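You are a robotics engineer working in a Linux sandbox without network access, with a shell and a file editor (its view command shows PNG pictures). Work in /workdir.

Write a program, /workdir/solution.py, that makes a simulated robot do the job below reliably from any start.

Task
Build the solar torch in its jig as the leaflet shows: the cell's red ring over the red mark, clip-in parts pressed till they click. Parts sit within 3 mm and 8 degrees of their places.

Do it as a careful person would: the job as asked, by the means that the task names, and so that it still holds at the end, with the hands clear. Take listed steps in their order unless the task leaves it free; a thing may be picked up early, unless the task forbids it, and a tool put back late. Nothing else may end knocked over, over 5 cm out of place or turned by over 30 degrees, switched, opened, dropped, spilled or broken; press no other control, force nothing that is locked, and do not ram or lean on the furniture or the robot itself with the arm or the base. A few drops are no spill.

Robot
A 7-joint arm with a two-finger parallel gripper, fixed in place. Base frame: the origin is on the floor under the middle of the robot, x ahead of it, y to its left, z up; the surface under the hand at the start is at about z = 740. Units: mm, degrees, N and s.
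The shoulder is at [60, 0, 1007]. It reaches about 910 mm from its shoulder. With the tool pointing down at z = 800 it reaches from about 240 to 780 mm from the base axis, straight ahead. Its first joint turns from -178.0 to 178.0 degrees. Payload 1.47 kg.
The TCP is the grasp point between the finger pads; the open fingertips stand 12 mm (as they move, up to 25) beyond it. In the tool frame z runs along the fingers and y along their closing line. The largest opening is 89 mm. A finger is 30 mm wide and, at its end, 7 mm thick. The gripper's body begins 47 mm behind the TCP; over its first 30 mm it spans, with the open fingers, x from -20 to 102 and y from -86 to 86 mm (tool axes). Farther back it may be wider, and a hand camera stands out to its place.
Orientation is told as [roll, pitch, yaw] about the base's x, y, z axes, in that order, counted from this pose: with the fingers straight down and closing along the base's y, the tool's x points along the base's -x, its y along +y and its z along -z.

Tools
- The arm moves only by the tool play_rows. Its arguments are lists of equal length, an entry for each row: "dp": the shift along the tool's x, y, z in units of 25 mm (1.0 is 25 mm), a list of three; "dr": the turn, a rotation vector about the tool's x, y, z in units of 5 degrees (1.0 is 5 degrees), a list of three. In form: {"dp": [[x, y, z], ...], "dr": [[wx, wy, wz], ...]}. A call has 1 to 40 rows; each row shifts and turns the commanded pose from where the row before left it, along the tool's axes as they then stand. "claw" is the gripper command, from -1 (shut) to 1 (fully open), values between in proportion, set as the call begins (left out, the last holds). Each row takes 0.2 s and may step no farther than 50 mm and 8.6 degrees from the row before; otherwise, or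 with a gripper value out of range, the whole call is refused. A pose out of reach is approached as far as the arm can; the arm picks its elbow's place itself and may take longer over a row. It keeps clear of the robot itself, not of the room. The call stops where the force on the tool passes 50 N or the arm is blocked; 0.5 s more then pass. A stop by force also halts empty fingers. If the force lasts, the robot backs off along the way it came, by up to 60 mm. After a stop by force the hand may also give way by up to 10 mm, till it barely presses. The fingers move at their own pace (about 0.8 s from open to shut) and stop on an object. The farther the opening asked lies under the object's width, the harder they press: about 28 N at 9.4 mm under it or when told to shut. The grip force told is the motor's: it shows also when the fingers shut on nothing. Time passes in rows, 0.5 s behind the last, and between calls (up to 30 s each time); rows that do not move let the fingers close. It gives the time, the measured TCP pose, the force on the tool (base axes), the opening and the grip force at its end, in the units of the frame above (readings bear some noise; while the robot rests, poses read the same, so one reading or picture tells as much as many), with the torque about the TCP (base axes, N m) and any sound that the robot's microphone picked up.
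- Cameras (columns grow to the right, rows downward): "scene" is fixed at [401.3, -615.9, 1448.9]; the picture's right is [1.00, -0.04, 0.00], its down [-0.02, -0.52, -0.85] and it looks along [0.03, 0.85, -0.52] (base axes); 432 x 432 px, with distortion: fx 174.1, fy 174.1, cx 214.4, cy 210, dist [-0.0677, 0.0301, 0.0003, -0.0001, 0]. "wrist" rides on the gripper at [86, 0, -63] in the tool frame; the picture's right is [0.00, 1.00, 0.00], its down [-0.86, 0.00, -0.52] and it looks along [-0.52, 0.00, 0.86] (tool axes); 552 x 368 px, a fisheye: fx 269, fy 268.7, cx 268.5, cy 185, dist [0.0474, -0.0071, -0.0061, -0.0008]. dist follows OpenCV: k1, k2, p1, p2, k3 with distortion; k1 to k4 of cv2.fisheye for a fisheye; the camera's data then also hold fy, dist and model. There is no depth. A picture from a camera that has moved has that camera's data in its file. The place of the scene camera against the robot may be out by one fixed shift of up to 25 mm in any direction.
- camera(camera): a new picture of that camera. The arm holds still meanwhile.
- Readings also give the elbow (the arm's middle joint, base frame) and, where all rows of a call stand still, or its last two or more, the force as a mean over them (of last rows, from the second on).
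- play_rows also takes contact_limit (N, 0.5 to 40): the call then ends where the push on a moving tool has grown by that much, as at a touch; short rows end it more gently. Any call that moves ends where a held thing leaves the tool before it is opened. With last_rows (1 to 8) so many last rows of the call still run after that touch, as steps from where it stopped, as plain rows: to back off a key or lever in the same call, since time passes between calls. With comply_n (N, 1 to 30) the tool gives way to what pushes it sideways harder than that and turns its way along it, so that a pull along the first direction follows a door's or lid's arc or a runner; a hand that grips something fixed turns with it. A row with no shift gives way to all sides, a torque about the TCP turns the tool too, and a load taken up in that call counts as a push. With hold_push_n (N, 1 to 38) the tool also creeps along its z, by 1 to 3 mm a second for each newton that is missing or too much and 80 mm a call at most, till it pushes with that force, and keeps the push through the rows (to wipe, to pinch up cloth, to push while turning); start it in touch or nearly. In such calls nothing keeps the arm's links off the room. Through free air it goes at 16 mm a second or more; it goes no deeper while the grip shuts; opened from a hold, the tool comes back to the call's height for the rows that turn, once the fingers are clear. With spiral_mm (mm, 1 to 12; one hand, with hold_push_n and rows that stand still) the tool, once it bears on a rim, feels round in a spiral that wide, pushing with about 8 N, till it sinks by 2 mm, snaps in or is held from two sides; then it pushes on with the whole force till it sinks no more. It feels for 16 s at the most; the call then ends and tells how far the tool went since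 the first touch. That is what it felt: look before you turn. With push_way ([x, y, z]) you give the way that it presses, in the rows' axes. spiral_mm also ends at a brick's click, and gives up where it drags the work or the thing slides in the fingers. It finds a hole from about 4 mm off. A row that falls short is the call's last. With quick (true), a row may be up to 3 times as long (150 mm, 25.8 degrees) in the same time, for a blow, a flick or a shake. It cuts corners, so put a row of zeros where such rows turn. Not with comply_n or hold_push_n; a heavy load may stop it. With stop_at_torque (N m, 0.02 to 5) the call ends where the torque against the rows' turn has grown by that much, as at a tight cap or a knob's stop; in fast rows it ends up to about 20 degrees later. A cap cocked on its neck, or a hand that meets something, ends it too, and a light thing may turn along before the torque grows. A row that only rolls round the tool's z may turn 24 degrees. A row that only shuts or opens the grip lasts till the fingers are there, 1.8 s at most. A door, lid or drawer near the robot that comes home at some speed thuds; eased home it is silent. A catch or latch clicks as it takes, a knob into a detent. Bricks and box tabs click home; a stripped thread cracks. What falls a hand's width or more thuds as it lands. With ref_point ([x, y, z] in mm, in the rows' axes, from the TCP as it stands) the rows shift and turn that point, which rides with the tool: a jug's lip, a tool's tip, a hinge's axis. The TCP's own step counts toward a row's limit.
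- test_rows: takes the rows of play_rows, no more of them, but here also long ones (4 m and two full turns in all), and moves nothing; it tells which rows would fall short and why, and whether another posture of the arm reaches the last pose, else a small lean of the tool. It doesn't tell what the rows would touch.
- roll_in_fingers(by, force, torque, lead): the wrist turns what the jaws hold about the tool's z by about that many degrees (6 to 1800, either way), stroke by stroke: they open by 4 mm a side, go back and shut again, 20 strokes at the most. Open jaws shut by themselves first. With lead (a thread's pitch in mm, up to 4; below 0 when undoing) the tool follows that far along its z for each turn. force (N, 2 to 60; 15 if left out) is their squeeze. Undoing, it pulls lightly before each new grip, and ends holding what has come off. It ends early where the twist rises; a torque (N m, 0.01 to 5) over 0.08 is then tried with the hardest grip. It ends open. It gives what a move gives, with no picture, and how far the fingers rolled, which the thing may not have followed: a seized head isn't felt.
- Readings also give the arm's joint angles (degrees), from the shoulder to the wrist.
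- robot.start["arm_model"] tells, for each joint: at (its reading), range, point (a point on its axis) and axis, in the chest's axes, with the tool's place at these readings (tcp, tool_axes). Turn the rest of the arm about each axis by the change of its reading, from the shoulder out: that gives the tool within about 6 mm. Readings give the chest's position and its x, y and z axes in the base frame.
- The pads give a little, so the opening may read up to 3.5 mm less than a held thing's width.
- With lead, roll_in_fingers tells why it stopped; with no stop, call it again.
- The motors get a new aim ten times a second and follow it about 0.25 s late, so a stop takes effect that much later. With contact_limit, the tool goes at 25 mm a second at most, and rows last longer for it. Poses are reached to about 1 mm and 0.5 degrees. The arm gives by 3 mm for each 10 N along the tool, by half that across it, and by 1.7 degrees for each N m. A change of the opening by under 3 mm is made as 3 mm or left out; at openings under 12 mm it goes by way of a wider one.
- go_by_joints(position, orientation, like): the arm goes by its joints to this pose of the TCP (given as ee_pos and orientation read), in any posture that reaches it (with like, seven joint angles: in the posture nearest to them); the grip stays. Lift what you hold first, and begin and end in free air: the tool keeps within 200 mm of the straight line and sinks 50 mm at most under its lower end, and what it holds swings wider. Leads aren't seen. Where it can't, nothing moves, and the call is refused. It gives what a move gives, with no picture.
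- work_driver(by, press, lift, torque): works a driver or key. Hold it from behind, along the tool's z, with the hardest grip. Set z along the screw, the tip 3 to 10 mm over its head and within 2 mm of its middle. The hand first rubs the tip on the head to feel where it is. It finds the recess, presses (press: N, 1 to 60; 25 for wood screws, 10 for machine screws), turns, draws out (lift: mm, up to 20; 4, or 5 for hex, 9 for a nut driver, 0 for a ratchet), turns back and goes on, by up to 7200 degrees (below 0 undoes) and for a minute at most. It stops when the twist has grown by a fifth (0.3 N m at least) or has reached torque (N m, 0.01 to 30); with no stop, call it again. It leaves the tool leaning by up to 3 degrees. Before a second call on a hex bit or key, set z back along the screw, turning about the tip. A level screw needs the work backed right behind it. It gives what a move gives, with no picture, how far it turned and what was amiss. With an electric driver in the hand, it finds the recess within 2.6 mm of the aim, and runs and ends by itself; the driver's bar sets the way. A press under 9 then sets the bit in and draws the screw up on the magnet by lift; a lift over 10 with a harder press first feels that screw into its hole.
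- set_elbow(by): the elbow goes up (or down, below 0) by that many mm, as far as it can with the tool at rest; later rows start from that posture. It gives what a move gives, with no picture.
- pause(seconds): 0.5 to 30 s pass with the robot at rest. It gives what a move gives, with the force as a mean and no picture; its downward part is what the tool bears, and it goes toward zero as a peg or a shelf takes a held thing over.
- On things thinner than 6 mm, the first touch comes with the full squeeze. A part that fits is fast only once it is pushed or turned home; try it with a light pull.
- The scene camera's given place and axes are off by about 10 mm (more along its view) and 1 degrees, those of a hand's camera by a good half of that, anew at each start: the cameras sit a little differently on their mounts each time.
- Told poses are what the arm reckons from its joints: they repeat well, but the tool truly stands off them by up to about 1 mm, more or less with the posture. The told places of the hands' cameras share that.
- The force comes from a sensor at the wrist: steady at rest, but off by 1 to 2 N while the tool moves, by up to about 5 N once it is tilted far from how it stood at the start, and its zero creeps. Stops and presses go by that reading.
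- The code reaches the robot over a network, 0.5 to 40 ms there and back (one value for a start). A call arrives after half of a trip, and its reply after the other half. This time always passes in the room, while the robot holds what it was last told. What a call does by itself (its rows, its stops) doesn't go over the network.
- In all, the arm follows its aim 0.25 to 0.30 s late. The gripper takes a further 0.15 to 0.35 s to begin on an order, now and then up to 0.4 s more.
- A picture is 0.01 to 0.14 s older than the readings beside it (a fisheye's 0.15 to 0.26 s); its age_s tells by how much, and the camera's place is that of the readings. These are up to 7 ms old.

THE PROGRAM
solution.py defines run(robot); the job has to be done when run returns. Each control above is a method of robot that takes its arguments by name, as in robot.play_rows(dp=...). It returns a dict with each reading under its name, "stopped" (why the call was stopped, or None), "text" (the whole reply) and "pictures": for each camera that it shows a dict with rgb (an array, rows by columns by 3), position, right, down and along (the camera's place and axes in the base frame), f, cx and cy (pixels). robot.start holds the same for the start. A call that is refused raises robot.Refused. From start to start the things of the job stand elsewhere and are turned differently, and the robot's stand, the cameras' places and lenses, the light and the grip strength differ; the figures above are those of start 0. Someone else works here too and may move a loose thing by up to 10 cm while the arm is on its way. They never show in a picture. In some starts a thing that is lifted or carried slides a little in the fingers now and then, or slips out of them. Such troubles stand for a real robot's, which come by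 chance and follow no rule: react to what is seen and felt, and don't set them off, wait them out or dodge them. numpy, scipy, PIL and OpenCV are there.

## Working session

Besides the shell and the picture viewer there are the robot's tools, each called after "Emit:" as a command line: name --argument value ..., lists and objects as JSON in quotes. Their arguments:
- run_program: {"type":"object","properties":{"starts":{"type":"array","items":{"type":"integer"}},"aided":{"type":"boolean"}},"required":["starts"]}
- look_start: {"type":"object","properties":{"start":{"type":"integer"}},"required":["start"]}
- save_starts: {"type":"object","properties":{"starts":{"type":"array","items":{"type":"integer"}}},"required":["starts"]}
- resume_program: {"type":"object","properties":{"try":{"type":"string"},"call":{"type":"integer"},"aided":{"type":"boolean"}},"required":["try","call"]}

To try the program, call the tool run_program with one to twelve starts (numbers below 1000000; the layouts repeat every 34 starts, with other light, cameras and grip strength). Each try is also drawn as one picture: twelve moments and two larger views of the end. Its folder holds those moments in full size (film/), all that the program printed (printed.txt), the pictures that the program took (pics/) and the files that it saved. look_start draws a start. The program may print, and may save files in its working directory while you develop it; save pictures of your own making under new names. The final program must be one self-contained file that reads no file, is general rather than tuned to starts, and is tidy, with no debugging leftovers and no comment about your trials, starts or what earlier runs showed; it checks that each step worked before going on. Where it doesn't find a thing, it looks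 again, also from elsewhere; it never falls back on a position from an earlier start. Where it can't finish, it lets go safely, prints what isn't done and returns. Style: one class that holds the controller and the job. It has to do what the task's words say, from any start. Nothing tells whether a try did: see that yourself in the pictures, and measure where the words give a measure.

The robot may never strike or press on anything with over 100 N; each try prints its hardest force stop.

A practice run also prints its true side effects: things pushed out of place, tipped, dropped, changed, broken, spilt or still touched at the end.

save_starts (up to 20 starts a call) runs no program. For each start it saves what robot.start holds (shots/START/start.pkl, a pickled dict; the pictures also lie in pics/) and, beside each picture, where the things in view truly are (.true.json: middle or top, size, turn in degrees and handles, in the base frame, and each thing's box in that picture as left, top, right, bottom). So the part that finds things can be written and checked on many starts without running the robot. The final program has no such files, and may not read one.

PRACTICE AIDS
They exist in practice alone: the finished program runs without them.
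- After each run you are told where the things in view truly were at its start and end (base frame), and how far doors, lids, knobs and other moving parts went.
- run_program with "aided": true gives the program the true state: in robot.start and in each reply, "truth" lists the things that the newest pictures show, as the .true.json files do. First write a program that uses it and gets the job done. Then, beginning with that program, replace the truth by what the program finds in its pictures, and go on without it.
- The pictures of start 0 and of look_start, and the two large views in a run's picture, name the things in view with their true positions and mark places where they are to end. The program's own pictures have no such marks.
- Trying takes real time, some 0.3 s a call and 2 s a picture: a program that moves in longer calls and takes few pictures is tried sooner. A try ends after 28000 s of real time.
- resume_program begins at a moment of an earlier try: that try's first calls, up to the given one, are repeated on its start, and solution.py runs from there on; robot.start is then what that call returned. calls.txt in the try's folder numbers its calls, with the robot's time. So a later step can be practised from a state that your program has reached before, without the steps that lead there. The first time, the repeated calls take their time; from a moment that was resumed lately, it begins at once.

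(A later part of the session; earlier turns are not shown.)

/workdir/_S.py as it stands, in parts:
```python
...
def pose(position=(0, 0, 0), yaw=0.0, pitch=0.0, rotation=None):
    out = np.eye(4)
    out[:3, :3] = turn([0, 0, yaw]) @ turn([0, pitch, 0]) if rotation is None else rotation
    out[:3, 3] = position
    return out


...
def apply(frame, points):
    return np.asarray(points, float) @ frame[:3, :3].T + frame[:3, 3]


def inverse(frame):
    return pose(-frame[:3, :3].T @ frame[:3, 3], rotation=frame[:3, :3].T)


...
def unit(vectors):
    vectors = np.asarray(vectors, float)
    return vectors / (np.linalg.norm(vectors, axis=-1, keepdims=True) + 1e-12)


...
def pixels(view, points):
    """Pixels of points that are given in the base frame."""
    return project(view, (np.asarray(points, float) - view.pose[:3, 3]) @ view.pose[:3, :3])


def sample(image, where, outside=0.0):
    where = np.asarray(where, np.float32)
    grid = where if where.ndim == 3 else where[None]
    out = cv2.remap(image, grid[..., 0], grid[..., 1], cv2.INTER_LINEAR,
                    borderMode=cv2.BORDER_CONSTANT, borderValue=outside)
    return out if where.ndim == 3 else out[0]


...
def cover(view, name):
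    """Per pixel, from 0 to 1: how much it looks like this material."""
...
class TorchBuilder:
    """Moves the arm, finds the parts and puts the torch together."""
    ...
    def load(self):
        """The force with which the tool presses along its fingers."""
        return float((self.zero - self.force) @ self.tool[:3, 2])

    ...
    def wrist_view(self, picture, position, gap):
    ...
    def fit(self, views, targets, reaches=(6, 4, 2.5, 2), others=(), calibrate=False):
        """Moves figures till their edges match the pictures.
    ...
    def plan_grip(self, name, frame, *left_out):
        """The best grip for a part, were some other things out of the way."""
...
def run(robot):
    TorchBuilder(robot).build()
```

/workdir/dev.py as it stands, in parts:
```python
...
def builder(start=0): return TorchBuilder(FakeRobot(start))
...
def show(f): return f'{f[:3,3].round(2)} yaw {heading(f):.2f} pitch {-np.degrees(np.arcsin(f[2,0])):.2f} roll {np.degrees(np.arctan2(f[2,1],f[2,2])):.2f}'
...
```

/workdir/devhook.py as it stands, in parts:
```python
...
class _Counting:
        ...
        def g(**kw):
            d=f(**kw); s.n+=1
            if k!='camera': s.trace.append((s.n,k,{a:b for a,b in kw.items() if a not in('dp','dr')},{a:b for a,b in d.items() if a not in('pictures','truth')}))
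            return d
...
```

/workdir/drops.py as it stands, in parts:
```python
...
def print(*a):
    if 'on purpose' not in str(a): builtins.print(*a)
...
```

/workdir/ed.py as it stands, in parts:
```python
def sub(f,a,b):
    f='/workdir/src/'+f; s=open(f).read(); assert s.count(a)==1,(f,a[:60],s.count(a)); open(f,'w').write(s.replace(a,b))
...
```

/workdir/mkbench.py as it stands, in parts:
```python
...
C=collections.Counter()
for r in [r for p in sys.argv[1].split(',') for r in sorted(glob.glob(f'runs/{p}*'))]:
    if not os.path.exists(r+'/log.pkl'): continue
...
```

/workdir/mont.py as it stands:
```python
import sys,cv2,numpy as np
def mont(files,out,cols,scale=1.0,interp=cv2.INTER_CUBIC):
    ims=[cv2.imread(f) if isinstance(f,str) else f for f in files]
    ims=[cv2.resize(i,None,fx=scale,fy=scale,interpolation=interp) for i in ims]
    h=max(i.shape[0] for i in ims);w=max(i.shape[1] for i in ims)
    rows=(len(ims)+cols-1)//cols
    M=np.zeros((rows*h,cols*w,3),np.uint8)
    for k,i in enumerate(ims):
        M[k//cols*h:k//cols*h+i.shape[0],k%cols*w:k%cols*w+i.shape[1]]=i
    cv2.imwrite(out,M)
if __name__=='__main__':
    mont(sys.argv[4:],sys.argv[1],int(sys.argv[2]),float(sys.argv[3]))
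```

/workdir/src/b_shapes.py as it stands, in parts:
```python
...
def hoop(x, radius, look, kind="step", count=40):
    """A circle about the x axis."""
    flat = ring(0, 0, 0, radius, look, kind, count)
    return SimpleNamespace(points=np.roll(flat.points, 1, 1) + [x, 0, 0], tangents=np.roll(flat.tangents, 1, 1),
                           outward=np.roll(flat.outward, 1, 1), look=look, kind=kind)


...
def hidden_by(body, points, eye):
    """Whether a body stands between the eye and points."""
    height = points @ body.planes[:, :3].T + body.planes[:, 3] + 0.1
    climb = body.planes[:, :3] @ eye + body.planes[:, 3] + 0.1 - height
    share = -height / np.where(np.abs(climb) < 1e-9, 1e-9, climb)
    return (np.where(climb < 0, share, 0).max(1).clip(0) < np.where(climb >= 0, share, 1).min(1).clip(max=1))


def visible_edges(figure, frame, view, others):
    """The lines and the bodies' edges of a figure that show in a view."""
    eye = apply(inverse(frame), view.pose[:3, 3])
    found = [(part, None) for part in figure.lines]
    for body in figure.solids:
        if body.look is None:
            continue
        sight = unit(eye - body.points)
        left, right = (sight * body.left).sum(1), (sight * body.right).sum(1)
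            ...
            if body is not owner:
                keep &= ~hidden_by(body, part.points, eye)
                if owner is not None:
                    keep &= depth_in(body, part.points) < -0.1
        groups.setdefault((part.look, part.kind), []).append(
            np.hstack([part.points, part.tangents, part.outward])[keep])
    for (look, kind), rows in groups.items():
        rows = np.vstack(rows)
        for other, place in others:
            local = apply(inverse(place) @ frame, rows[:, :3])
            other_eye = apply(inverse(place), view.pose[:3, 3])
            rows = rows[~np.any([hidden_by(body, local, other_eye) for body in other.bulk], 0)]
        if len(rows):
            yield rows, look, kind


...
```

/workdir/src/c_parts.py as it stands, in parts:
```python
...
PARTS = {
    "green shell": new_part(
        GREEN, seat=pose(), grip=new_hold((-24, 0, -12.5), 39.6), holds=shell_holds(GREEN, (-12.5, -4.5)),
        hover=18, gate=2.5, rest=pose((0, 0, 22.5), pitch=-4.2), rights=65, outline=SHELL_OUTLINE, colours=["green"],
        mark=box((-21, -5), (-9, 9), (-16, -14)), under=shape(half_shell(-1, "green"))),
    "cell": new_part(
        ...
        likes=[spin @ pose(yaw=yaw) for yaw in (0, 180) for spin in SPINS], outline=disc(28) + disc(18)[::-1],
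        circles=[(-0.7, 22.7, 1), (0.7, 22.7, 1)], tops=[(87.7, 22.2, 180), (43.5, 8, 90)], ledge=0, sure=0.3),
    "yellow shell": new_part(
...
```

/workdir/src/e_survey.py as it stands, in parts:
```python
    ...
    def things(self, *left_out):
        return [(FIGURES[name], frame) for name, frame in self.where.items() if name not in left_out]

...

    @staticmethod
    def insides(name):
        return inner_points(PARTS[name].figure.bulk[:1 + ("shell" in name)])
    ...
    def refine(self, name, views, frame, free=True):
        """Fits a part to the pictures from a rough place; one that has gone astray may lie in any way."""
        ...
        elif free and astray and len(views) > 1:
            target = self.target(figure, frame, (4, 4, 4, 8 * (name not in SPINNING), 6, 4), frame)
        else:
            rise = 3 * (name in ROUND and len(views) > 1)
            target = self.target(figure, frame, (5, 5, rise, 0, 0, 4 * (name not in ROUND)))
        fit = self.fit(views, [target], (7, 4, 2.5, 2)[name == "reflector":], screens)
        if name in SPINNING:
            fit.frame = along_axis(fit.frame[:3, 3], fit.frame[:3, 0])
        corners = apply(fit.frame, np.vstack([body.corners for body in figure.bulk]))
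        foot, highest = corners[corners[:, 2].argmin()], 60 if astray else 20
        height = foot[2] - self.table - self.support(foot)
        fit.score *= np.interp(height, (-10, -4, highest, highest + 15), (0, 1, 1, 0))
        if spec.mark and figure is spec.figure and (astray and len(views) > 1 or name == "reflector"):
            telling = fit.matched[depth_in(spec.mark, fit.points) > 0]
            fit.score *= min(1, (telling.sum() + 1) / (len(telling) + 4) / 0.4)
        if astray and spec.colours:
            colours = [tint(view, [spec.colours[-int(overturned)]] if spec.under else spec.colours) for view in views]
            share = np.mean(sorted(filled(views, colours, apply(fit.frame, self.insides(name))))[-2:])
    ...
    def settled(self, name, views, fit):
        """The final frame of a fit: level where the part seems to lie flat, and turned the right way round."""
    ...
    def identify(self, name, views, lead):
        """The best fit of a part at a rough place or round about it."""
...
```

```bash
cd /workdir && cat src/f_handle.py src/g_job.py src/z_run.py
```

```text
    # ------------------------------------------------------------------------ choosing a grip

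    def surroundings(self, left_out, extra):
        """All that the hand must not touch."""
        bench = [box((-450, 450), (-300, 300), (-20, 0))], self.jig
        things = [(figure.bulk, frame) for figure, frame in self.things(*left_out)]
        return gather([bench, *things, *extra], self.clutter)

    def choose(self, grips, world, best=None):
        """The grip with the most merit: room round the hand, as far as it is of use, less its cost."""
        hands, worlds = {}, {}
        for grip in sorted(grips, key=lambda grip: grip.cost):
            needed = (-np.inf if best is None else best.merit) + grip.cost / 20
            if needed >= ENOUGH_ROOM:
                break
            width, grip.room = grip.hold.width, ENOUGH_ROOM
            if id(grip.hold) not in worlds:
                worlds[id(grip.hold)] = world([(grip.hold.avoid, grip.part)])
            for gap in (grip.opening, width):
                if gap not in hands:
                    hands[gap] = gather([(gripper(gap), pose())])
                if grip.room > needed:
                    grip.room = min(grip.room, distance(worlds[id(grip.hold)], hands[gap], grip.tool))
            if grip.room > needed and self.overhangs(grip.tool):
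                grip.room -= 0.5
            if grip.room > needed and self.reachable(grip.tool):
                best, grip.merit = grip, grip.room - grip.cost / 20
        return best

    def overhangs(self, goal):
        """Whether the hand's body comes to stand over things of another job, which may be tall."""
        points = np.vstack([self.clutter + UP * height for height in (55, 110)])
        return any((depth_in(body, apply(inverse(tool), points)) > -8).any()
                   for tool in (goal, self.backed(goal)) for body in gripper(OPEN)[6:])

    def reachable(self, goal):
        """Whether the arm can lean the hand into a pose."""
        if lean_of(goal) < 12:
            return True
        above = self.backed(goal)
        path = self.path_to(above, 60) + self.path_to(goal, 60, above)
        path = path[::-1][::len(path) // 40 + 1][::-1]
        reply = self.robot.test_rows(**self.rows(path))
        return "would fall short" not in reply

    def backed(self, goal):
        """A pose drawn back along the fingers, towards the height for travel."""
        return goal @ shift(z=np.clip((self.table + CLEAR_HEIGHT - goal[2, 3]) / min(goal[2, 2], -0.1), -90, -20))

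    def grip(self, cost, tool, part, hold, spare, direct=False, rise=0.0):
        """A pose of the tool at a hold on a part's frame, with the spare opening on the way there.

        A direct grip can set the part in the torch. With a rise, the fingers begin so much higher and feel their way.
        """
        tool, wrist = shift(z=rise) @ tool, abs(wrist_angle(tool))
        cost += lean_of(tool) / 30 + (12 - spare) / 3 + wrist / 400 + max(0, wrist - 150) ** 2 / 40
        cost += sum(np.interp(np.linalg.norm((tool - old)[:3, 3]), (3, 15, 25), (15, 11, 0))
                    for old in self.failed if abs(tool[:3, 1] @ old[:3, 1]) > 0.95)
        return SimpleNamespace(cost=cost, tool=tool, part=part, hold=hold, opening=hold.width + spare, direct=direct,
                               rise=rise)

    def direct_grips(self, name, frame):
        """The grips square to a part that can set it in the torch."""
        spec, grips = PARTS[name], []
        hold, astray, depth = spec.grip, name in self.astray, tip_depth(spec.grip.width) - OVERLAP
        slides = (0, -10, 10) if "shell" in name else (0, -6, 6) if astray and name in ("cell", "solar panel") else (0,)
        highs = (0, 8) if name == "green shell" else (RISE / 2,) if astray and name == "lens" else (0,)
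        for like, side, slide, high, spare in product(spec.likes, (0, 180), slides, highs, (12, 7)):
            part = frame @ like
            square = part @ hold.frame @ hand((slide, 0, high + depth), self.side(name) + side)
            if lean_of(square) < 45 and not (name == "reflector" and overreach(square)):
                tool = within_reach(square)
                askew = abs(np.degrees(tool[:3, 1] @ square[:3, 2])) * (name not in SPINNING)
                cost = side / 180 + abs(slide) / 5 + high + askew + 3 * abs(tool[2, 1])
                grips.append(self.grip(cost, tool, part, hold, spare, True, RISE * (astray and hold.thin)))
        return grips

    def other_grips(self, name, frame):
        """Slanted and off-centre grips at any hold. The part then has to be laid down and taken again."""
        spec, grips = PARTS[name], []
        for (number, hold), slant, side, offset in product(enumerate(spec.holds), np.arange(-180, 180, 7.5), (0, 180),
                                                           (0, -6, 6, -11, 11, -13.5, 13.5)):
            if (abs(offset) in (6, 11) if hold.thin else abs(offset) > 11 or slant % 15) or (
                    name == "lens" and abs(slant) > 45 and abs(slant) != 90):
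                continue
            depth = (1.5 if hold.thin else OVERLAP) - tip_depth(hold.width)
            grasp = hold.frame @ hand((0, 0, 0), 0, slant) @ pose(yaw=side) @ shift(offset, 0, depth)
            parts = [frame @ like for like in spec.likes]
            parts = [part for part in parts if lean_of(part @ grasp) <= LEAN and not overreach(part @ grasp)]
            if not parts:
                continue
            if name == "lens":      # held square to its face it can't go into its slot, but only to a freer place
                laying = 40 / (1 + len(self.failed)) ** 2 if abs(slant) == 90 else abs(slant) / 10
            else:
                laying = min(cost for cost, _ in layings(spec, inverse(grasp), hold))
            for part, spare in product(parts, (12, 6)):
                cost = 20 + number / 2 + laying + abs(offset) / 10 + 3 * abs((part @ grasp)[2, 1])
                grips.append(self.grip(cost, part @ grasp, part, hold, spare, rise=RISE * hold.thin))
        return grips

    def plan_grip(self, name, frame, *left_out):
        """The best grip for a part, were some other things out of the way."""
        world = partial(self.surroundings, (name, *left_out))
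        best = self.choose(self.direct_grips(name, frame), world)
        if best is None or best.merit < ENOUGH_ROOM - 1:
            best = self.choose(self.other_grips(name, frame), world, best)
        if best is None:
            raise Trouble(f"the hand can't get at the {name}")
        return best

    # ------------------------------------------------------------------------ holding a part

    def pick(self, name, grip):
        """Takes a part and lifts it."""
        self.note("grip", name, round(grip.room, 1), round(grip.cost, 1), grip.direct, grip.hold.width, grip.opening, sh(inverse(grip.part) @ grip.tool), round(lean_of(grip.tool)))
        if grip.room < -3:
            raise Trouble(f"the fingers have no room at the {name}")
        self.failed.append(grip.tool)
        self.set_gap(grip.opening)
        self.travel(self.backed(grip.tool))
        self.move(grip.tool @ shift(z=-45), 15)
        frame = self.where[name]
        last = self.refine(name, [self.look()], frame)
        self.note("last look", sh(inverse(frame) @ last.frame), round(last.score, 2))
        if max(last.score, last.share) < 0.5 * PARTS[name].sure or np.linalg.norm((last.frame - frame)[:3, 3]) > 4:
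            raise Miss(f"the {name} is no longer where it was")
        if not self.close_on(grip, PARTS[name].squeeze):
            self.vacant += [frame] * (name == "lens" and name in self.astray and grip.direct)
            self.astray.add(name)
            raise Miss(f"the fingers did not get hold of the {name}")
        self.holding = SimpleNamespace(name=name, hold=grip.hold, width=grip.hold.width, direct=grip.direct,
                                       frame=squared(inverse(self.tool) @ grip.part, grip.hold))
        self.failed.clear()
        self.taken.add(name)
        self.astray.discard(name)
        del self.where[name]
        self.move(shift(z=25) @ self.tool, 5)
        self.check_grip()

    def close_on(self, grip, squeeze):
        """Feels the open fingers down round a part and shuts them; tells whether they hold it."""
        width, self.zero = grip.hold.width, self.force.copy()
        if self.feel(grip.tool @ shift(z=-6), step=3):
            return False
        self.align(grip.tool @ shift(z=-6))
        met = self.feel(grip.tool, step=1.5)
        if met and self.tool[2, 3] > grip.tool[2, 3] + 1.5:
            return False
        if met or grip.rise:
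            sweep = tip_depth(width) - tip_depth(grip.opening)      # the fingertips reach further as they shut
            if not met:
                self.feel(shift(z=-1.5 * grip.rise) @ grip.tool @ shift(z=sweep), step=0.7)
            self.move(self.tool @ shift(z=-sweep))
        self.set_gap(width - squeeze)
        self.play([], 2)
        if not self.grips(width):
            self.set_gap(grip.opening)
        return self.grips(width)

    def pinches(self):
        """Whether anything at all is between the fingers."""
        return self.reply["finger_force"] > 5 and self.gap > 2

    def grips(self, width):
        return self.pinches() and -3.5 < self.gap - width < 2.5

    def check_grip(self):
        if not self.grips(self.holding.width):
            raise Miss(f"the {self.holding.name} has slipped")

    def check_held(self):
        """Looks at the held part, and follows it if it has slid down or swung between the fingers."""
        self.check_grip()
        held, view = self.holding, self.look()
        spec, swings = PARTS[held.name], held.name in SWINGING or not held.direct
        if held.width < 15:
            view.rgb = 24 * np.sqrt(view.rgb)       # a small part lies in the shadow of the fingers
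        pivot, slack, fits = shift(z=tip_depth(self.gap) - 4), (1, 0.5, 2.5, 0.3, 4 if swings else 0.3, 0.3), []
        for drop, swing in product((0, 3, 6), (0, -7, 7, -14, 14, -21, 21) if swings else (0,)):
            start = pivot @ pose((0, 0, drop), pitch=swing) @ inverse(pivot) @ held.frame
            fit = self.fit([view], [self.target(spec.in_hand or spec.figure, start, slack, pivot, True)])
            slide = inverse(pivot) @ fit.frame @ inverse(held.frame) @ pivot
            fit.drop, fit.swing = slide[2, 3], abs(turn_vector(slide[:3, :3])[1])
            fits.append(fit)
        best = max(fits, key=lambda fit: fit.score - 0.02 * abs(fit.drop) - 0.006 * fit.swing)
        self.note("held", held.name, round(best.drop, 1), round(best.swing, 1), round(best.score, 2))
        if best.score < 0.2:
            raise Miss(f"the {held.name} does not sit right in the fingers")
        if best.drop > 2 or best.swing > 3.5:
            held.frame = best.frame
        if held.name == "reflector" and abs(elevation(held.frame[:3, 0])) > 8:
            raise Miss("the reflector has swung in the fingers")

    def release(self, room=9.0):
        """Opens the fingers a little and draws them back."""
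        self.set_gap(max(self.gap, self.holding.width) + room)
        self.holding = None
        self.move(self.tool @ shift(z=-35), 5)

    def free_spot(self, length):
        """The place on the bare bench, in front of the jig, with the most room round a part of this length."""
        bare = self.bare.copy()
        for figure, frame in self.things():
            for body in figure.bulk:
                corners = (apply(inverse(self.jig) @ frame, body.corners)[:, :2] + [400, 260]) / 4
                cv2.fillConvexPoly(bare, cv2.convexHull(corners.astype(np.int32)), 0)
        bare = cv2.erode(bare, np.ones((1, max(1, int(length - 40) // 4))))
        room = 4 * cv2.distanceTransform(bare, cv2.DIST_L2, 5)
        away = np.linalg.norm(apply(inverse(self.jig @ shift(y=-105)), self.cells) * [1, 2, 0], axis=2)
        return self.cells.reshape(-1, 3)[np.argmax(np.minimum(room, 65) - 0.1 * away)]

    def set_aside(self):
        """Lays what the hand holds on the bare bench. The lens goes back into its slot in the holder."""
        held, world = self.holding, partial(self.surroundings, ())
        spec = PARTS[held.name]
        if held.name == "lens" and self.grips(held.width) and abs(held.frame[2, 0]) < 0.85:
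            slots = [self.where["holder"] @ spec.home @ pose(yaw=yaw) for yaw in (0, 180)]
            place = self.choose([self.grip(0, shift(z=7) @ slot @ inverse(held.frame), slot, held.hold, 9)
                                 for slot in slots], world)
            if place is not None and self.lower_into(place.part, 7.5):
                self.astray.add(held.name)
                return self.release()
        spot = self.free_spot(np.ptp(spec.outline, axis=0)[0])
        options = [self.grip(cost + number // 2, pose(spot, heading(self.jig) + yaw) @ tool, pose(), held.hold, 9)
                   for cost, tool in layings(spec, held.frame, held.hold)
                   for number, yaw in enumerate((0, 180, 45, 135, 225, 315))]
        goal = (self.choose(options, world) or options[0]).tool
        self.note("aside", sh(inverse(self.jig) @ goal @ held.frame), round(lean_of(goal)))
        self.travel(shift(z=30) @ goal, 25)
        self.align(shift(z=30) @ goal, 0.5, 3)
        if not self.pinches():
            raise Miss(f"the {held.name} has left the fingers")
        self.zero = self.force.copy()
        self.feel(shift(z=2) @ goal, 2, 3) or self.feel(shift(z=-9) @ goal, 1.5, 0.7)
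        self.where[held.name] = self.tool @ held.frame
        tilted = (self.where[held.name] @ inverse(spec.rest))[2, 2] < 0.99
        if tilted or spec.home is not None or not self.grips(held.width):
            self.astray.add(held.name)
        self.release()

    def lower_into(self, seat, gate):
        """Lowers the held part into a seat, feeling round where it stands on something; tells whether it went in."""
        held = self.holding
        spec = PARTS[held.name]
        self.travel(shift(z=spec.hover + 22) @ seat @ inverse(held.frame), 25)
        for count, (dx, dy) in enumerate(SEARCH):
            self.check_held()
            goal = seat @ shift(dx, dy) @ inverse(held.frame)
            self.zero = self.force.copy()
            if self.feel(shift(z=spec.hover) @ goal, step=3):
                raise Miss(f"the {held.name} met something over its seat")
            self.align(shift(z=spec.hover) @ goal)
            self.zero = self.force.copy()
            self.feel(shift(z=-2.5) @ goal)
            self.check_grip()
            height = (self.tool @ held.frame)[2, 3] - seat[2, 3]
            tips = apply(self.tool, [(x, 0, tip_depth(self.gap)) for x in (-15, 15)])[:, 2].min() - self.torch[2, 3]
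            self.note("lowered", dx, dy, sh(inverse(seat) @ self.tool @ held.frame), round(tips, 1), self.reply.get("heard"))
            if height < gate or (spec.ledge is not None and -2.6 < tips - spec.ledge < 1.2 + 0.25 * count):
                self.move(shift(z=0.4) @ self.tool)
                self.where[held.name] = seat
                return True
            self.move(shift(z=spec.hover + 5 - height) @ self.tool, 3)
        return False

    def take(self, name):
        """Finds a part and picks it up, after putting aside a loose part that leaves the fingers no room."""
        grip = self.plan_grip(name, self.find(name))
        for other in LOOSE:
            if grip.merit < 1 and other != name and other in self.where and other not in self.done:
                if self.plan_grip(name, self.where[name], other).merit > grip.merit + 0.7:
                    self.put_away(other)
                    grip = self.plan_grip(name, self.find(name))
        self.pick(name, grip)

    def put_away(self, name):
        self.pick(name, self.plan_grip(name, self.find(name)))
        self.set_aside()

    def fetch(self, name):
        """Takes a part in a grip that can set it in the torch."""
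        for _ in range(5):
            self.take(name)
            if self.holding.direct:
                return
            self.set_aside()
        raise Trouble(f"the {name} could not be turned for the torch")

    # ---------------------------------------------------------------------------- the assembly

    def clear_jig(self):
        """Puts aside the small parts that lie on the jig or close by it."""
        room = gather([([box((-112, 112), (-50, 50), (0, 60))], self.jig)])
        for name in ("reflector", "push button"):
            if name in self.where and distance(room, gather([(FIGURES[name].bulk, pose())]), self.where[name]) < 8:
                self.put_away(name)
        self.feel_height()

    def measure_torch(self, shell):
        """Looks where the torch stands, as it has a little play in the jig, and returns the picture."""
        self.set_gap(OPEN)
        view = self.view_of(apply(self.torch, (20, 0, 0)), heading(self.torch) + 180, 65)
        inside = [(PARTS[name].figure, self.torch @ PARTS[name].seat) for name in self.done
                  if list(PARTS).index(name) > list(PARTS).index(shell)]
        target = self.target(PARTS[shell].figure, self.torch, (1.5, 1.5, 0, 0, 0, 0.7))
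        fit = self.fit([view], [target], (4, 2.5, 2), inside)
        self.note("torch", sh(inverse(self.jig) @ fit.frame), round(fit.score, 2))
        if fit.score > 0.4:
            self.torch = fit.frame
        return view

    def insert(self, name):
        if not self.lower_into(self.torch @ PARTS[name].seat, PARTS[name].gate):
            raise Miss(f"the {name} does not go into its seat")
        self.vacant.clear()
        self.release()

    def lies_in_seat(self, name, frame, height):
        """Whether a part's frame is that of its seat, or stands straight over it by no more than a height."""
        off = inverse(self.torch @ PARTS[name].seat) @ frame
        skew = min(np.linalg.norm(turn_vector((off @ like)[:3, :3])) for like in PARTS[name].likes)
        return np.linalg.norm(off[:2, 3]) < 2.5 and off[2, 3] < height and skew < (10 if name == "push button" else 6)

    def stands_home(self, name):
        """Touches a part from above, presses a clip-in part till it clicks, and tells whether it is down."""
        spec, down = PARTS[name], True
        for x, top, yaw in spec.tops:
            height = first = self.touch(self.torch @ hand((x, 0, top + tip_depth(0)), yaw))
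            if spec.clips and height < 9:
                height -= self.press(36)
            self.note("top", name, round(first, 1), round(height, 1), self.snaps)
            self.move(shift(z=14) @ self.tool, 5)
            down &= abs(height) < 1.7
            if first < -3.5 and x == spec.tops[0][0]:
                self.vacant.append(self.torch @ spec.seat)
        return down and (self.snaps > 0 or not spec.clips)

    def looks_home(self, name):
        """Whether a picture shows the part in its seat."""
        view = self.measure_torch("yellow shell" if "yellow shell" in self.done + [name] else "green shell")
        seat = self.torch @ PARTS[name].seat
        fit = self.fit([view], [self.target(PARTS[name].figure, seat, (2, 2, 1, 1, 2, 2))], (4, 2.5, 2))
        self.note("seated", name, sh(inverse(seat) @ fit.frame), round(fit.score, 2))
        if name == "cell":
            return self.ring_ahead([view], seat)
        return bool(PARTS[name].tops) or (fit.score > 0.3 and self.lies_in_seat(name, fit.frame, 2))

    def install(self, name):
        """Sets a part in the torch, unless it has come to lie there already, and checks that it is home."""
        if not (name in self.astray and self.lies_in_seat(name, self.find(name), 7 if PARTS[name].clips else 1.7)):
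            self.fetch(name)
            self.insert(name)
        if not (self.stands_home(name) and self.looks_home(name)):
            self.astray.add(name)
            raise Miss(f"the {name} is not home")
        self.done.append(name)
        self.where.update({other: self.torch @ PARTS[other].seat for other in self.done})

    # --------------------------------------------------------------------------------- the job

    def free_hand(self):
        """Lays down what the hand still holds and draws it back from the bench."""
        held = self.holding
        if held is not None and not self.pinches():
            lost = self.tool @ held.frame
            self.where[held.name] = pose((*lost[:2, 3], self.table), heading(lost)) @ PARTS[held.name].rest
            self.astray.add(held.name)
            self.holding = None
        if self.tool[2, 3] < self.table + CLEAR_HEIGHT - 20:
            self.move(self.backed(self.tool), 10)
        if self.holding is not None:
            self.set_aside()

    def attempt(self, step, *arguments):
        """Does a step; after a mishap it frees the hand and begins the step anew."""
        for _ in range(10):
            try:
                self.free_hand()
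                return step(*arguments)
            except (Miss, self.robot.Refused) as mishap:
                print(f"Trying again: {mishap}.")
        raise Trouble("a step failed again and again")

    def build(self):
        try:
            self.attempt(self.find_jig)
            self.attempt(self.survey, self.attempt(self.calibrate))
            self.attempt(self.clear_jig)
            for name in PARTS:
                self.snaps, self.vacant = 0, []
                self.attempt(self.install, name)
            print("The torch is built.")
        except (Trouble, self.robot.Refused) as trouble:
            print(f"Stopped: {trouble}. Not fitted: {', '.join(name for name in PARTS if name not in self.done)}.")
        try:
            self.attempt(self.set_gap, OPEN)
            self.move(shift(z=50) @ self.tool)
        except (Trouble, self.robot.Refused) as trouble:
            print(f"The hand could not be drawn clear: {trouble}.")


def run(robot):
    TorchBuilder(robot).build()
```

```bash
cd /workdir && cat build.sh bench.py mkfinal.py drops.py full.py devhook.py ed.py; cat t26.py
```

```text
#!/bin/bash
# dev build: production source (without its run) + hooks + body.py
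cd /workdir; cat $(ls src/*.py | grep -v z_run) devhook.py devlib.py ${1:-body.py} > solution.py; python3 -m py_compile solution.py
# bench.py PREFIX[,PREFIX] [-v] : identify on the logged looks; prints the wrong ones and a summary; pictures in v/a.png
import re,time,collections
from dev import *
from multiprocessing import Pool
def load(f):
    e=pickle.load(open(f,'rb')); b=builder(0); b.__dict__.update(e['state']); b.astray={e['name']}; b.vacant=[]
    return e,b,[b.wrist_view(*p) for p in e['pics']]
def one(f):
    e,b,V=load(f); name,T=e['name'],e['truth']; spec=PARTS[name]; t0=time.time()
    fit=b.identify(name,V,e['lead']); off=np.linalg.norm((fit.frame-e['lead'])[:2,3]); F=b.settled(name,V,fit)
    cs=np.vstack([x.corners for x in spec.figure.bulk]); mid=apply(F,(cs.max(0)+cs.min(0))/2)
    err=np.linalg.norm(mid-np.array(T['centre'])-[0,0,b.table-740]) if T else 999
    if 'shell' in name and T: err=max(0,err-(6 if name[0]=='g' else 5))
    tilt=np.degrees(np.arccos(np.clip(F[2,2],-1,1))); terr=0
    if T and name not in SPINNING: terr=abs(tilt-T['tilt'])
    good=err<3 and terr<12
    if e['far']<25: verdict='ok' if good and fit.score>=spec.sure else 'LOW' if good else 'WRONG' if off<=25 and fit.score>=spec.sure else 'ASTRAY' if err>25 else 'poor'
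    else: verdict='led' if err<25 and fit.score>.7*spec.sure else 'FALSE' if off<=25 and fit.score>=spec.sure else 'misled' if off>25 and fit.score>.7*spec.sure else 'none'
    q=apply(inverse(b.jig),mid).round().astype(int)
    txt=f"{f[6:-4]} {verdict} s{fit.score:.2f} e{err:.1f} tilt {tilt:.0f}/{T and T['tilt']} at {q} far {e['far']:.0f}"
    fig=spec.under if F[2,2]<0 and spec.under else spec.figure
    im=overlay(V[best_views(V,mid,1)[0] if best_views(V,mid,1) else 1],[(fig,F)],3,gamma=.8,size=(210,210),pad=25); cv2.putText(im,f[6:-4].split('_',1)[1]+' '+verdict,(2,12),0,.42,(255,255,255),1,cv2.LINE_AA)
    return name,verdict,txt,im,time.time()-t0,fit.score
if __name__=='__main__':
    F=[f for p in sys.argv[1].split(',') for f in sorted(glob.glob(f'bench/{p}*'))]
    res=Pool(2,maxtasksperchild=10).map(one,F,1); quiet=() if '-v' in sys.argv else ('ok','led','none','misled')
    for r in res:
        if r[1] not in quiet: print(r[2])
    for name in dict.fromkeys(r[0] for r in res):
        R=[r for r in res if r[0]==name]; ok=sorted(r[5] for r in R if r[1]=='ok')
        print(name,dict(collections.Counter(r[1] for r in R)),'ok scores',np.round(ok[:3]+ok[len(ok)//2:][:1],2),'%.1fs'%np.mean([r[4] for r in R]))
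    ims=[r[3] for r in res if r[1] not in quiet]
    if ims: grid(ims[:30],6,'a')
import glob,re
s=''.join(open(f).read() for f in sorted(glob.glob('/workdir/src/*.py')))
s=s.replace('    def note(self, *words):\n        pass\n\n','')
s=re.sub(r'(?m)^ +self\.note\(.*\n','',s)
open('/workdir/final.py','w').write(s)
for k,l in enumerate(s.split('\n')):
    if len(l)>120: print(k+1,len(l),l.strip()[:70])
class Dropper(Dev):
    """dev only: lets go of each part once on its way to the jig"""
    which=None
    def __init__(self,robot):
        super().__init__(robot); self.dropped=set(); self.rng=np.random.default_rng(int(abs(robot.start['pictures']['scene']['position'][0])*1000)%99991+SEED)
    def insert(self,name):
        if name in self.dropped or (self.which and name not in self.which): return super().insert(name)
        self.dropped.add(name); held=self.holding
        goal=shift(z=PARTS[name].hover+22)@self.torch@PARTS[name].seat@inverse(held.frame)
        start,end=(shift(z=max(0,self.table+CLEAR_HEIGHT-f[2,3]))@f for f in (self.aim,goal))
        path=self.path_to(start,20)+self.path_to(end,25,start)
        k=int(self.rng.integers(1,max(2,len(path)-5)))
        self.opening=held.width+16
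        if not self.play(path[:k]): raise Miss("real slip")
        self.play(path[k:k+4],2,claw=2*self.opening/OPEN-1); self.aim=self.tool.copy()
        self.note('DROP',name,k,len(path),sh(inverse(self.jig)@self.tool))
        self.free_hand(); self.marks['drop '+name]=(self.robot.n,self.state())
        raise Miss('dropped on purpose')
    def attempt(self,step,*a):
        try: return super().attempt(step,*a)
        except Trouble as e:
            if not a or not isinstance(a[0],str) or a[0] in('green shell','yellow shell'): raise
            print('GIVEUP',a[0],e); self.note('GIVEUP',a[0],e); self.done.append(a[0]); self.where.pop(a[0],None); self.free_hand()
SEED=5
import builtins
def print(*a):
    if 'on purpose' not in str(a): builtins.print(*a)
def run(robot):
    b=Dropper(robot)
    try: b.build()
    finally: b.dump()
def run(robot):
    b=Dev(robot)
    try: b.build()
    finally: b.dump()


import pickle as _pk, sys as _sys, os as _os
class _Counting:
    def __init__(s,r,n=0): s.r=r; s.n=n; s.start=r.start; s.Refused=r.Refused; s.trace=[]
    def __getattr__(s,k):
        f=getattr(s.r,k)
        def g(**kw):
            d=f(**kw); s.n+=1
            if k!='camera': s.trace.append((s.n,k,{a:b for a,b in kw.items() if a not in('dp','dr')},{a:b for a,b in d.items() if a not in('pictures','truth')}))
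            return d
        return g
class Dev(TorchBuilder):
    log=None
    def __init__(self,robot):
        super().__init__(_Counting(robot)); self.log=[]; self.notes=[]; self.truth={}; self.marks={}
    def look(self):
        d=self.robot.camera(camera="wrist"); p=d["pictures"]["wrist"]
        tag=getattr(self,'tag',None) or '/'.join(_sys._getframe(k).f_code.co_name for k in (2,1))
        self.log.append(dict(tag=tag,pic=p,pos=self.tool[:3,3].copy(),gap=self.gap,truth=d.get('truth'),mount=self.mount.copy(),t=self.reply['time'],n=self.robot.n))
        self.truth={**self.truth,**{t['name']:t for t in d.get('truth') or []}}
        return self.wrist_view(p,self.tool[:3,3],self.gap)
    def state(self):
        import copy
        return copy.deepcopy({k:v for k,v in self.__dict__.items() if k not in('robot','log','marks','reply','views','notes')})
    def mark(self,name):
        self.marks[name]=(self.robot.n,self.state()); print('MARK',name,self.robot.n,'t',self.reply['time'])
    def restore(self,run,name):
        n,st=_pk.load(open(f'/workdir/runs/{run}/log.pkl','rb'))['marks'][name]
        self.__dict__.update(st); self.robot.n=n
    def note(self,*w):
        self.notes.append(f"{self.robot.n} "+' '.join(str(x) for x in w))
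    def attempt(self,step,*a):
        def logged(*a):
            try: return step(*a)
            except Trouble as e: self.note('!!',type(e).__name__,e); raise
        r=super().attempt(logged,*a)
        self.marks[a[0] if a and isinstance(a[0],str) else step.__name__]=(self.robot.n,self.state()); return r
    def say(self,what,ref=None):
        f=self.tool if ref is None else inverse(ref)@self.tool
        y,l=yaw_and_lean(f); extra=[w for w in self.reply['text'].split('\n') if 'heard' in w or 'stopp' in w]
        print(self.robot.n,what,f[:3,3].round(2),'yaw',round(y,2),'lean',l[:2].round(2),'F',(self.force-self.zero).round(1),'gap',self.gap,*extra)
    def dump(self):
        _pk.dump(dict(log=self.log,state=self.state(),marks=self.marks,trace=self.robot.trace,notes=self.notes),open('log.pkl','wb'))
def sh(f): return '(%.1f %.1f %.1f y%.1f p%.1f r%.1f)'%(*f[:3,3],heading(f),-np.degrees(np.arcsin(f[2,0])),np.degrees(np.arctan2(f[2,1],f[2,2])))
np.set_printoptions(suppress=True,precision=2)
def sub(f,a,b):
    f='/workdir/src/'+f; s=open(f).read(); assert s.count(a)==1,(f,a[:60],s.count(a)); open(f,'w').write(s.replace(a,b))
def cut(f,a,z,b):
    """replace from the start of a up to (not including) z"""
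    f='/workdir/src/'+f; s=open(f).read(); assert s.count(a)==1,(f,a[:60],s.count(a)); i=s.index(a); j=s.index(z,i+1) if z else len(s)
    open(f,'w').write(s[:i]+b+s[j:])
import pickle,numpy as np
R=pickle.load(open('t25.pk','rb'))
for nm,f in (('old',lambda pv,fa,g,k,p:k*pv[:,0].sum()/max(20,pv[:,1].sum())),
 ('face',lambda pv,fa,g,k,p:k*(pv[:,0]*fa).sum()/max(40,(pv[:,1]*fa).sum())),
 ('face+.1',lambda pv,fa,g,k,p:k*(pv[:,0]*(fa+.1)).sum()/max(50,(pv[:,1]*(fa+.1)).sum())),
 ('face*grey',lambda pv,fa,g,k,p:k*g*(pv[:,0]*fa).sum()/max(40,(pv[:,1]*fa).sum())),
 ('face+.1*grey',lambda pv,fa,g,k,p:k*g*(pv[:,0]*(fa+.1)).sum()/max(50,(pv[:,1]*(fa+.1)).sum())),):
    S=[(f(*r[2:]),r) for r in R]
    print(nm,'\n T',np.round(sorted(s for s,r in S if r[0])[:9],2),'\n F',np.round(sorted(-s for s,r in S if not r[0])[:14],2))
for s,r in sorted(S,key=lambda t:-t[0]):
    if (not r[0] and s>.33) or (r[0] and s<.6): print(r[0],r[1]['f'][5:],round(s,2),r[1]['at'],r[2].round().tolist(),r[3].round(1),round(r[4],2),round(r[6],1))
```

```bash
cd /workdir && cat t25.py; cat dev.py | head -70; cat cs.py | head -40
```

```text
from bench import *
rows=pickle.load(open('t24.pk','rb')); cur=None; out=[]
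for lab,c,sh in rows:
    if cur!=c['f']: e,b,V=load(f"bench/{c['f']}.pkl"); cur=c['f']
    t=b.refine('lens',V,c['frame']); pv=np.array([(p.sum(),len(p)) for p in t.per_view]); face=sh[:,2]
    pts=apply(t.frame,hoop(0,20,None).points); 
    pen=max(depth_in(body,apply(inverse(fr),pts)).max() for n,fr in b.where.items() if n in('jig','holder','leaflet','cell','solar panel','yellow shell') for body in FIGURES[n].bulk)
    out.append((lab,c,pv,face,sh[:,0].sum()/max(1,sh[:,1].sum()),t.score/max(t.share,1e-6),pen))
pickle.dump(out,open('t25.pk','wb'))
import glob,pickle,sys,types,os
import numpy as np, cv2
from mont import mont
np.set_printoptions(suppress=True,linewidth=200,precision=2)
src=''.join(open(f).read() for f in sorted(glob.glob('/workdir/src/*.py')))
open('/workdir/_S.py','w').write(src)
from _S import *
import _S
class FakeRobot:
    def __init__(s,start=0): s.start=pickle.load(open(f'/workdir/shots/{start}/start.pkl','rb'))
def builder(start=0): return TorchBuilder(FakeRobot(start))
def oldviews(b,run,idx,bias=(0,0,0)):
    out=[]
    for i in idx:
        d=pickle.load(open(f'{run}/p{i:03d}.pkl','rb')); p=d['pictures']['wrist']
        R=np.array([p['right'],p['down'],p['along']]).T@CAMERA[:3,:3].T
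        out.append(b.wrist_view(p,p['position']-R@CAMERA[:3,3]-bias,d['last']['finger_gap']))
    return out
def overlay(view,items,S=3,reach=2,crop=True,gamma=1,pad=14,size=None,others=()):
    im=cv2.resize((255*(view.rgb/255)**gamma).astype(np.uint8),None,fx=S,fy=S,interpolation=cv2.INTER_CUBIC)[...,::-1].copy()
    U=[]
    for fig,fr in items:
        t=trace_edges(fig,fr,view,reach,[(view.hand,view.tool),*others])
        if not len(t): continue
        at=pixels(view,apply(fr,t[:,:3])); U.append(at)
        ok=(np.abs(((at-t[:,3:5])*t[:,5:7]).sum(1))<.9)&(t[:,7]>.3)
        for u,o in zip(at,ok):
            cv2.circle(im,tuple(((u+.5)*S*8-4).astype(int)),8,(255,0,255) if o else (0,0,255),-1,cv2.LINE_AA,3)
    if crop and U:
        U=np.vstack(U);a=np.maximum(U.min(0)-pad,0).astype(int)*S;c=(U.max(0)+pad).astype(int)*S
        im=im[a[1]:c[1],a[0]:c[0]]
    if size:
        k=min(size[0]/im.shape[1],size[1]/im.shape[0]); im=cv2.resize(im,None,fx=k,fy=k,interpolation=cv2.INTER_AREA if k<1 else cv2.INTER_CUBIC)
    return im
def show(f): return f'{f[:3,3].round(2)} yaw {heading(f):.2f} pitch {-np.degrees(np.arcsin(f[2,0])):.2f} roll {np.degrees(np.arctan2(f[2,1],f[2,2])):.2f}'
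def mshow(m):
    d=inverse(CAMERA)@m; return f'{d[:3,3].round(2)} {turn_vector(d[:3,:3]).round(2)}'
def loadlog(run):
    d=pickle.load(open(run+'/log.pkl','rb')); b=builder(0)
    for k,v in d['state'].items(): setattr(b,k,v)
    vs=[]
    for l in d['log']:
        v=b.wrist_view(l['pic'],l['pos'],l['gap']); v.tag=l['tag']; v.truth={t['name']:t for t in l['truth'] or []}; v.t=l['t']; vs.append(v)
    return b,vs
def raw(v,gamma=1): return (255*(v.rgb/255)**gamma).astype(np.uint8)[...,::-1].copy()
def grid(ims,cols,name):
    h=max(i.shape[0] for i in ims); w=max(i.shape[1] for i in ims); rows=(len(ims)+cols-1)//cols
    out=np.zeros((rows*h,cols*w,3),np.uint8)
    for k,i in enumerate(ims):
        out[k//cols*h:k//cols*h+i.shape[0],k%cols*w:k%cols*w+i.shape[1]]=i
    cv2.imwrite('/workdir/v/'+name+'.png',out); return out.shape
def truth_things(b,vs):
    T=b.truth; ov=vs[9:12]
    sc,f=b.match(ov,'grey',rectangle(120,45),b.jig@shift(y=150),14,(260,160),range(-15,16,3))
    H=b.fit(ov,[b.target(HOLDER,f,(8,8,0,0,0,4))],(8,5,3,2)).frame
    g,y=T['green torch shell'],T['yellow torch shell']
    return [(JIG,b.jig),(HOLDER,H),(CELL,H@shift(-75,-24,18)),(BOARD,H@shift(-5,20,22)),(PANEL,H@shift(-75,22,22)),(LENS,H@shift(104,14,26)),
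      (GREEN,pose((*g['centre'][:2],b.table+22.5),g['yaw'],-4.2)),(YELLOW,pose((*y['centre'][:2],b.table),y['yaw']))]
import pickle,sys,numpy as np
C=pickle.load(open(f'cand_{sys.argv[1]}.pk','rb')); lim=float(sys.argv[2]); seen=set()
for lab,test in (('TRUE',lambda c:c['err']<3.5),('FALSE',lambda c:c['err']>12 and c['score']>lim)):
    print(lab)
    for c in sorted(filter(test,C),key=lambda c:c['score']*(1 if lab=='TRUE' else -1)):
        k=(c['f'],tuple((c['at']/8).round()))
        if k in seen: continue
        seen.add(k)
        if sum(1 for s in seen)>(16 if lab=='TRUE' else 46): break
        print(' ',c['f'].split('_',1)[1],'%.2f'%c['score'],'off %.0f'%c['off'],c['at'].astype(int),' '.join('%.2f/%d'%(s/max(n,1),n) for s,n in c['pv']))
```

```bash
cd /workdir && cat t24.py
```

```text
from bench import *
C=pickle.load(open('cand_lens.pk','rb')); rows=[]; seen=set(); cur=None
pts=np.vstack([hoop(0,r,None,count=n).points for r,n in ((20,24),(13,12))])
for c in C:
    k=(c['f'],tuple((c['at']/8).round()))
    if k in seen or not(c['err']<3.5 or c['err']>12 and c['score']>.35): continue
    seen.add(k)
    if cur!=c['f']: e,b,V=load(f"bench/{c['f']}.pkl"); cur=c['f']
    P=apply(c['frame'],pts); sh=[]
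    for v in V:
        keep=sample(v.clear,pixels(v,P))>.9
        for fig,fr in b.things('lens'):
            for body in fig.bulk: keep&=~hidden_by(body,apply(inverse(fr),P),apply(inverse(fr),v.pose[:3,3]))
        face=abs(unit(v.pose[:3,3]-c['frame'][:3,3])@c['frame'][:3,0])
        sh.append((sample(cover(v,'grey'),pixels(v,P))[keep].sum(),keep.sum(),face))
    rows.append((c['err']<3.5,c,np.array(sh)))
pickle.dump(rows,open('t24.pk','wb'))
for lab in (1,0):
    R=[(r[2][:,0].sum()/max(1,r[2][:,1].sum()),r) for r in rows if r[0]==lab]; R.sort(key=lambda r:r[0] if lab else -r[0]**3*r[1][1]['score']); print(lab,len(R))
    for s,(_,c,sh) in R[:10 if lab else 22]: print(' ',c['f'][5:],'%.2f grey %.2f'%(c['score'],s),c['at'].astype(int),' '.join('%.2f/%d/%.1f'%(a/max(n,1),n,f) for a,n,f in sh))
```

```bash
cd /workdir && for r in 051 052 054; do python3 notes.py $r 'looked lens' | grep -o 'looked lens [0-9.]*' | awk '{printf "%s ",$3}'; echo; done; cat notes.py
```

```text
0.63 0.61 0.61 0.64 0.67 0.63 0.58 0.7 0.64 0.53 0.55 0.56 
0.59 0.64 0.57 0.63 0.58 0.55 0.65 0.63 0.6 0.6 0.59 0.56 
0.62 0.62 0.71 0.65 0.53 0.64 0.61 0.65 0.58 0.61 0.55 0.62 
import pickle,sys,glob,re
for r in sorted(glob.glob(f'/workdir/runs/{sys.argv[1]}*/log.pkl')):
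    d=pickle.load(open(r,'rb')); print('==',r.split('/')[3])
    N=[n for n in d['notes'] if len(sys.argv)<3 or re.search(sys.argv[2],n)]
    print('\n'.join(N[-int(sys.argv[3]):] if len(sys.argv)>3 else N))
```

```bash
cd /workdir && cat > /tmp/e1.py <<'EOF'
from ed import *
sub('b_shapes.py','''def visible_edges(figure, frame, view, others):''','''def concealed(things, points, eye):
    """Whether any of some figures, each in its frame, stands between the eye and points."""
    hidden = np.zeros(len(points), bool)
    for figure, frame in things:
        local = apply(inverse(frame), np.vstack([points, eye]))
        for body in figure.bulk:
            hidden |= hidden_by(body, local[:-1], local[-1])
    return hidden


def visible_edges(figure, frame, view, others):''')
sub('b_shapes.py','''        for other, place in others:
            local = apply(inverse(place) @ frame, rows[:, :3])
            other_eye = apply(inverse(place), view.pose[:3, 3])
            rows = rows[~np.any([hidden_by(body, local, other_eye) for body in other.bulk], 0)]
''','''        rows = rows[~concealed(others, apply(frame, rows[:, :3]), view.pose[:3, 3])]
''')
sub('e_survey.py','''        corners = apply(fit.frame, np.vstack([body.corners for body in figure.bulk]))
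        foot, highest''','''        if name == "lens" and astray:
            fit.score = self.glassy(views, fit)
        corners = apply(fit.frame, np.vstack([body.corners for body in figure.bulk]))
        foot, highest''')
sub('e_survey.py','''    @staticmethod
    def ring_ahead(views, frame):''','''    def glassy(self, views, fit):
        """How much a fit looks like the lens: a rim round a grey face. Seen edge on, any straight line would pass."""
        inside = apply(fit.frame, np.vstack([hoop(0, radius, None, count=16).points for radius in (13, 20)]))
        found, count, greys = 0, 0, []
        for view, matched in zip(views, fit.per_view):
            eye, at = view.pose[:3, 3], pixels(view, inside)
            face = abs(unit(eye - fit.frame[:3, 3]) @ fit.frame[:3, 0])
            found, count = found + face * matched.sum(), count + face * len(matched)
            shown = (sample(view.clear, at) > 0.9) & ~concealed(self.things("lens"), inside, eye)
            greys.extend(sample(cover(view, "grey"), at)[shown])
        return found / max(40, count) * sum(greys) / max(1, len(greys))

    @staticmethod
    def ring_ahead(views, frame):''')
sub('c_parts.py','ledge=0, sure=0.3),','ledge=0, sure=0.44),')
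EOF
python3 /tmp/e1.py 2>&1 || PYTHONPATH=. python3 /tmp/e1.py
cat > t27.py <<'EOF'
# normal single-view fits of a part, from the logs
from dev import *
from multiprocessing import Pool
name=sys.argv[1]
def one(run):
    d=pickle.load(open(run+'/log.pkl','rb')); b=builder(0)
    order=list(PARTS); prev=order[order.index(name)-1] if name!='green shell' else 'clear_jig'
    if prev not in d['marks']: return None
    n,st=d['marks'][prev]; b.__dict__.update(st)
    L=[l for l in d['log'] if l['n']>n]
    l=[l for l in L if 'view_of' in l['tag']][0]
    v=b.wrist_view(l['pic'],l['pos'],l['gap']); f=b.identify(name,[v],b.where[name])
    l2=[l for l in L if 'pick' in l['tag']][0]; g=b.refine(name,[b.wrist_view(l2['pic'],l2['pos'],l2['gap'])],f.frame)
    old=[x for x in d['notes'] if 'looked '+name in x][0]
    grip=b.plan_grip(name,b.settled(name,[v],f)) if '-g' in sys.argv else None
    return f"{run[5:]} {f.score:.2f} last {g.score:.2f} {show(inverse(b.jig)@f.frame)[:32]} | {old.split(name)[1][:28]}"+(f" room {grip.room:.1f} {grip.direct}" if grip else '')
if __name__=='__main__':
    _S.TorchBuilder.reachable=lambda s,g: True
    for r in Pool(2,maxtasksperchild=2).map(one,[r for p in sys.argv[2].split(',') for r in sorted(glob.glob(f'runs/{p}*'))],1): print(r)
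EOF
python3 t27.py lens 054,052 -g
```

```text
Traceback (most recent call last):
  File "/workdir/t27.py", line 18, in <module>
    _S.TorchBuilder.reachable=lambda s,g: True
    ^^
NameError: name '_S' is not defined
```

```bash
cd /workdir && grep -c glassy src/e_survey.py; sed -i 's/_S.TorchBuilder/TorchBuilder/' t27.py && python3 t27.py lens 054,052 -g
```

```text
2
054_start145 0.73 last 0.68 [106.3 134.7  26. ] yaw 5.68 pit |  0.62 (105.3 134.7 26.0 y5.7 room 2.5 True
054_start158 0.74 last 0.79 [104.31 143.63  26.  ] yaw 1.58  |  0.62 (103.3 143.7 26.0 y1.6 room 2.5 True
054_start162 0.66 last 0.57 [167.8  180.35  26.  ] yaw 0.51  |  0.53 (166.8 180.6 26.0 y0.5 room 2.5 True
054_start163 0.71 last 0.69 [114.31 134.57  26.  ] yaw 3.97  |  0.64 (113.3 134.8 26.0 y4.0 room 2.5 True
054_start164 0.64 last 0.56 [101.41 162.05  26.  ] yaw -3.22 |  0.61 (100.5 162.6 26.0 y-3. room 2.5 True
054_start165 0.67 last 0.59 [103.81 152.43  26.  ] yaw 0.08  |  0.65 (103.0 153.1 26.0 y0.1 room 2.5 True
054_start166 0.71 last 0.64 [103.92 152.51  26.  ] yaw 0.02  |  0.58 (102.9 152.8 26.0 y0.0 room 2.5 True
054_start167 0.70 last 0.58 [151.53 182.69  26.  ] yaw 7.08  |  0.61 (150.5 182.9 26.0 y7.1 room 2.5 True
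054_start168 0.66 last 0.64 [103.72 152.21  26.  ] yaw 0.02  |  0.55 (102.7 152.5 26.0 y0.0 room 2.5 True
054_start169 0.67 last 0.65 [103.74 152.39  26.  ] yaw 0.01  |  0.62 (102.8 152.8 26.0 y0.0 room 2.5 True
052_start149 0.72 last 0.76 [108.31 144.42  26.  ] yaw -4.20 |  0.59 (107.4 144.8 26.0 y-4. room 2.5 True
052_start150 0.67 last 0.74 [121.35 147.46  26.  ] yaw -5.78 |  0.64 (120.5 147.9 26.0 y-5. room 2.5 True
052_start151 0.61 last 0.40 [109.25 180.4   26.  ] yaw 0.87  |  0.57 (108.3 180.6 26.0 y0.9 room 2.5 True
052_start152 0.72 last 0.78 [137.95 172.11  26.  ] yaw -3.88 |  0.63 (137.1 172.6 26.0 y-3. room 2.5 True
052_start153 0.69 last 0.62 [125.92 156.47  26.  ] yaw -1.38 |  0.58 (124.9 156.7 26.0 y-1. room 2.5 True
052_start154 0.68 last 0.51 [113.07 136.28  26.  ] yaw 2.53  |  0.55 (112.1 136.5 26.0 y2.5 room 2.5 True
052_start155 0.78 last 0.80 [110.24 137.15  26.  ] yaw 0.43  |  0.65 (109.5 137.7 26.0 y0.4 room 2.5 True
052_start156 0.73 last 0.68 [157.44 150.67  26.  ] yaw -1.53 |  0.63 (156.5 151.0 26.0 y-1. room 2.5 True
052_start157 0.71 last 0.75 [111.93 118.79  26.  ] yaw -4.90 |  0.6 (111.0 119.3 26.0 y-4.9 room 2.5 True
052_start159 0.66 last 0.67 [111.86 181.75  26.  ] yaw 9.41  |  0.6 (110.9 181.9 26.0 y9.4  room 2.5 True
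052_start160 0.70 last 0.73 [115.12 130.63  26.  ] yaw -11.3 |  0.59 (114.3 131.2 26.0 y-11 room 2.5 True
052_start161 0.68 last 0.69 [104.45 123.33  26.  ] yaw -1.04 |  0.56 (103.5 123.8 26.0 y-1. room 2.5 True
```

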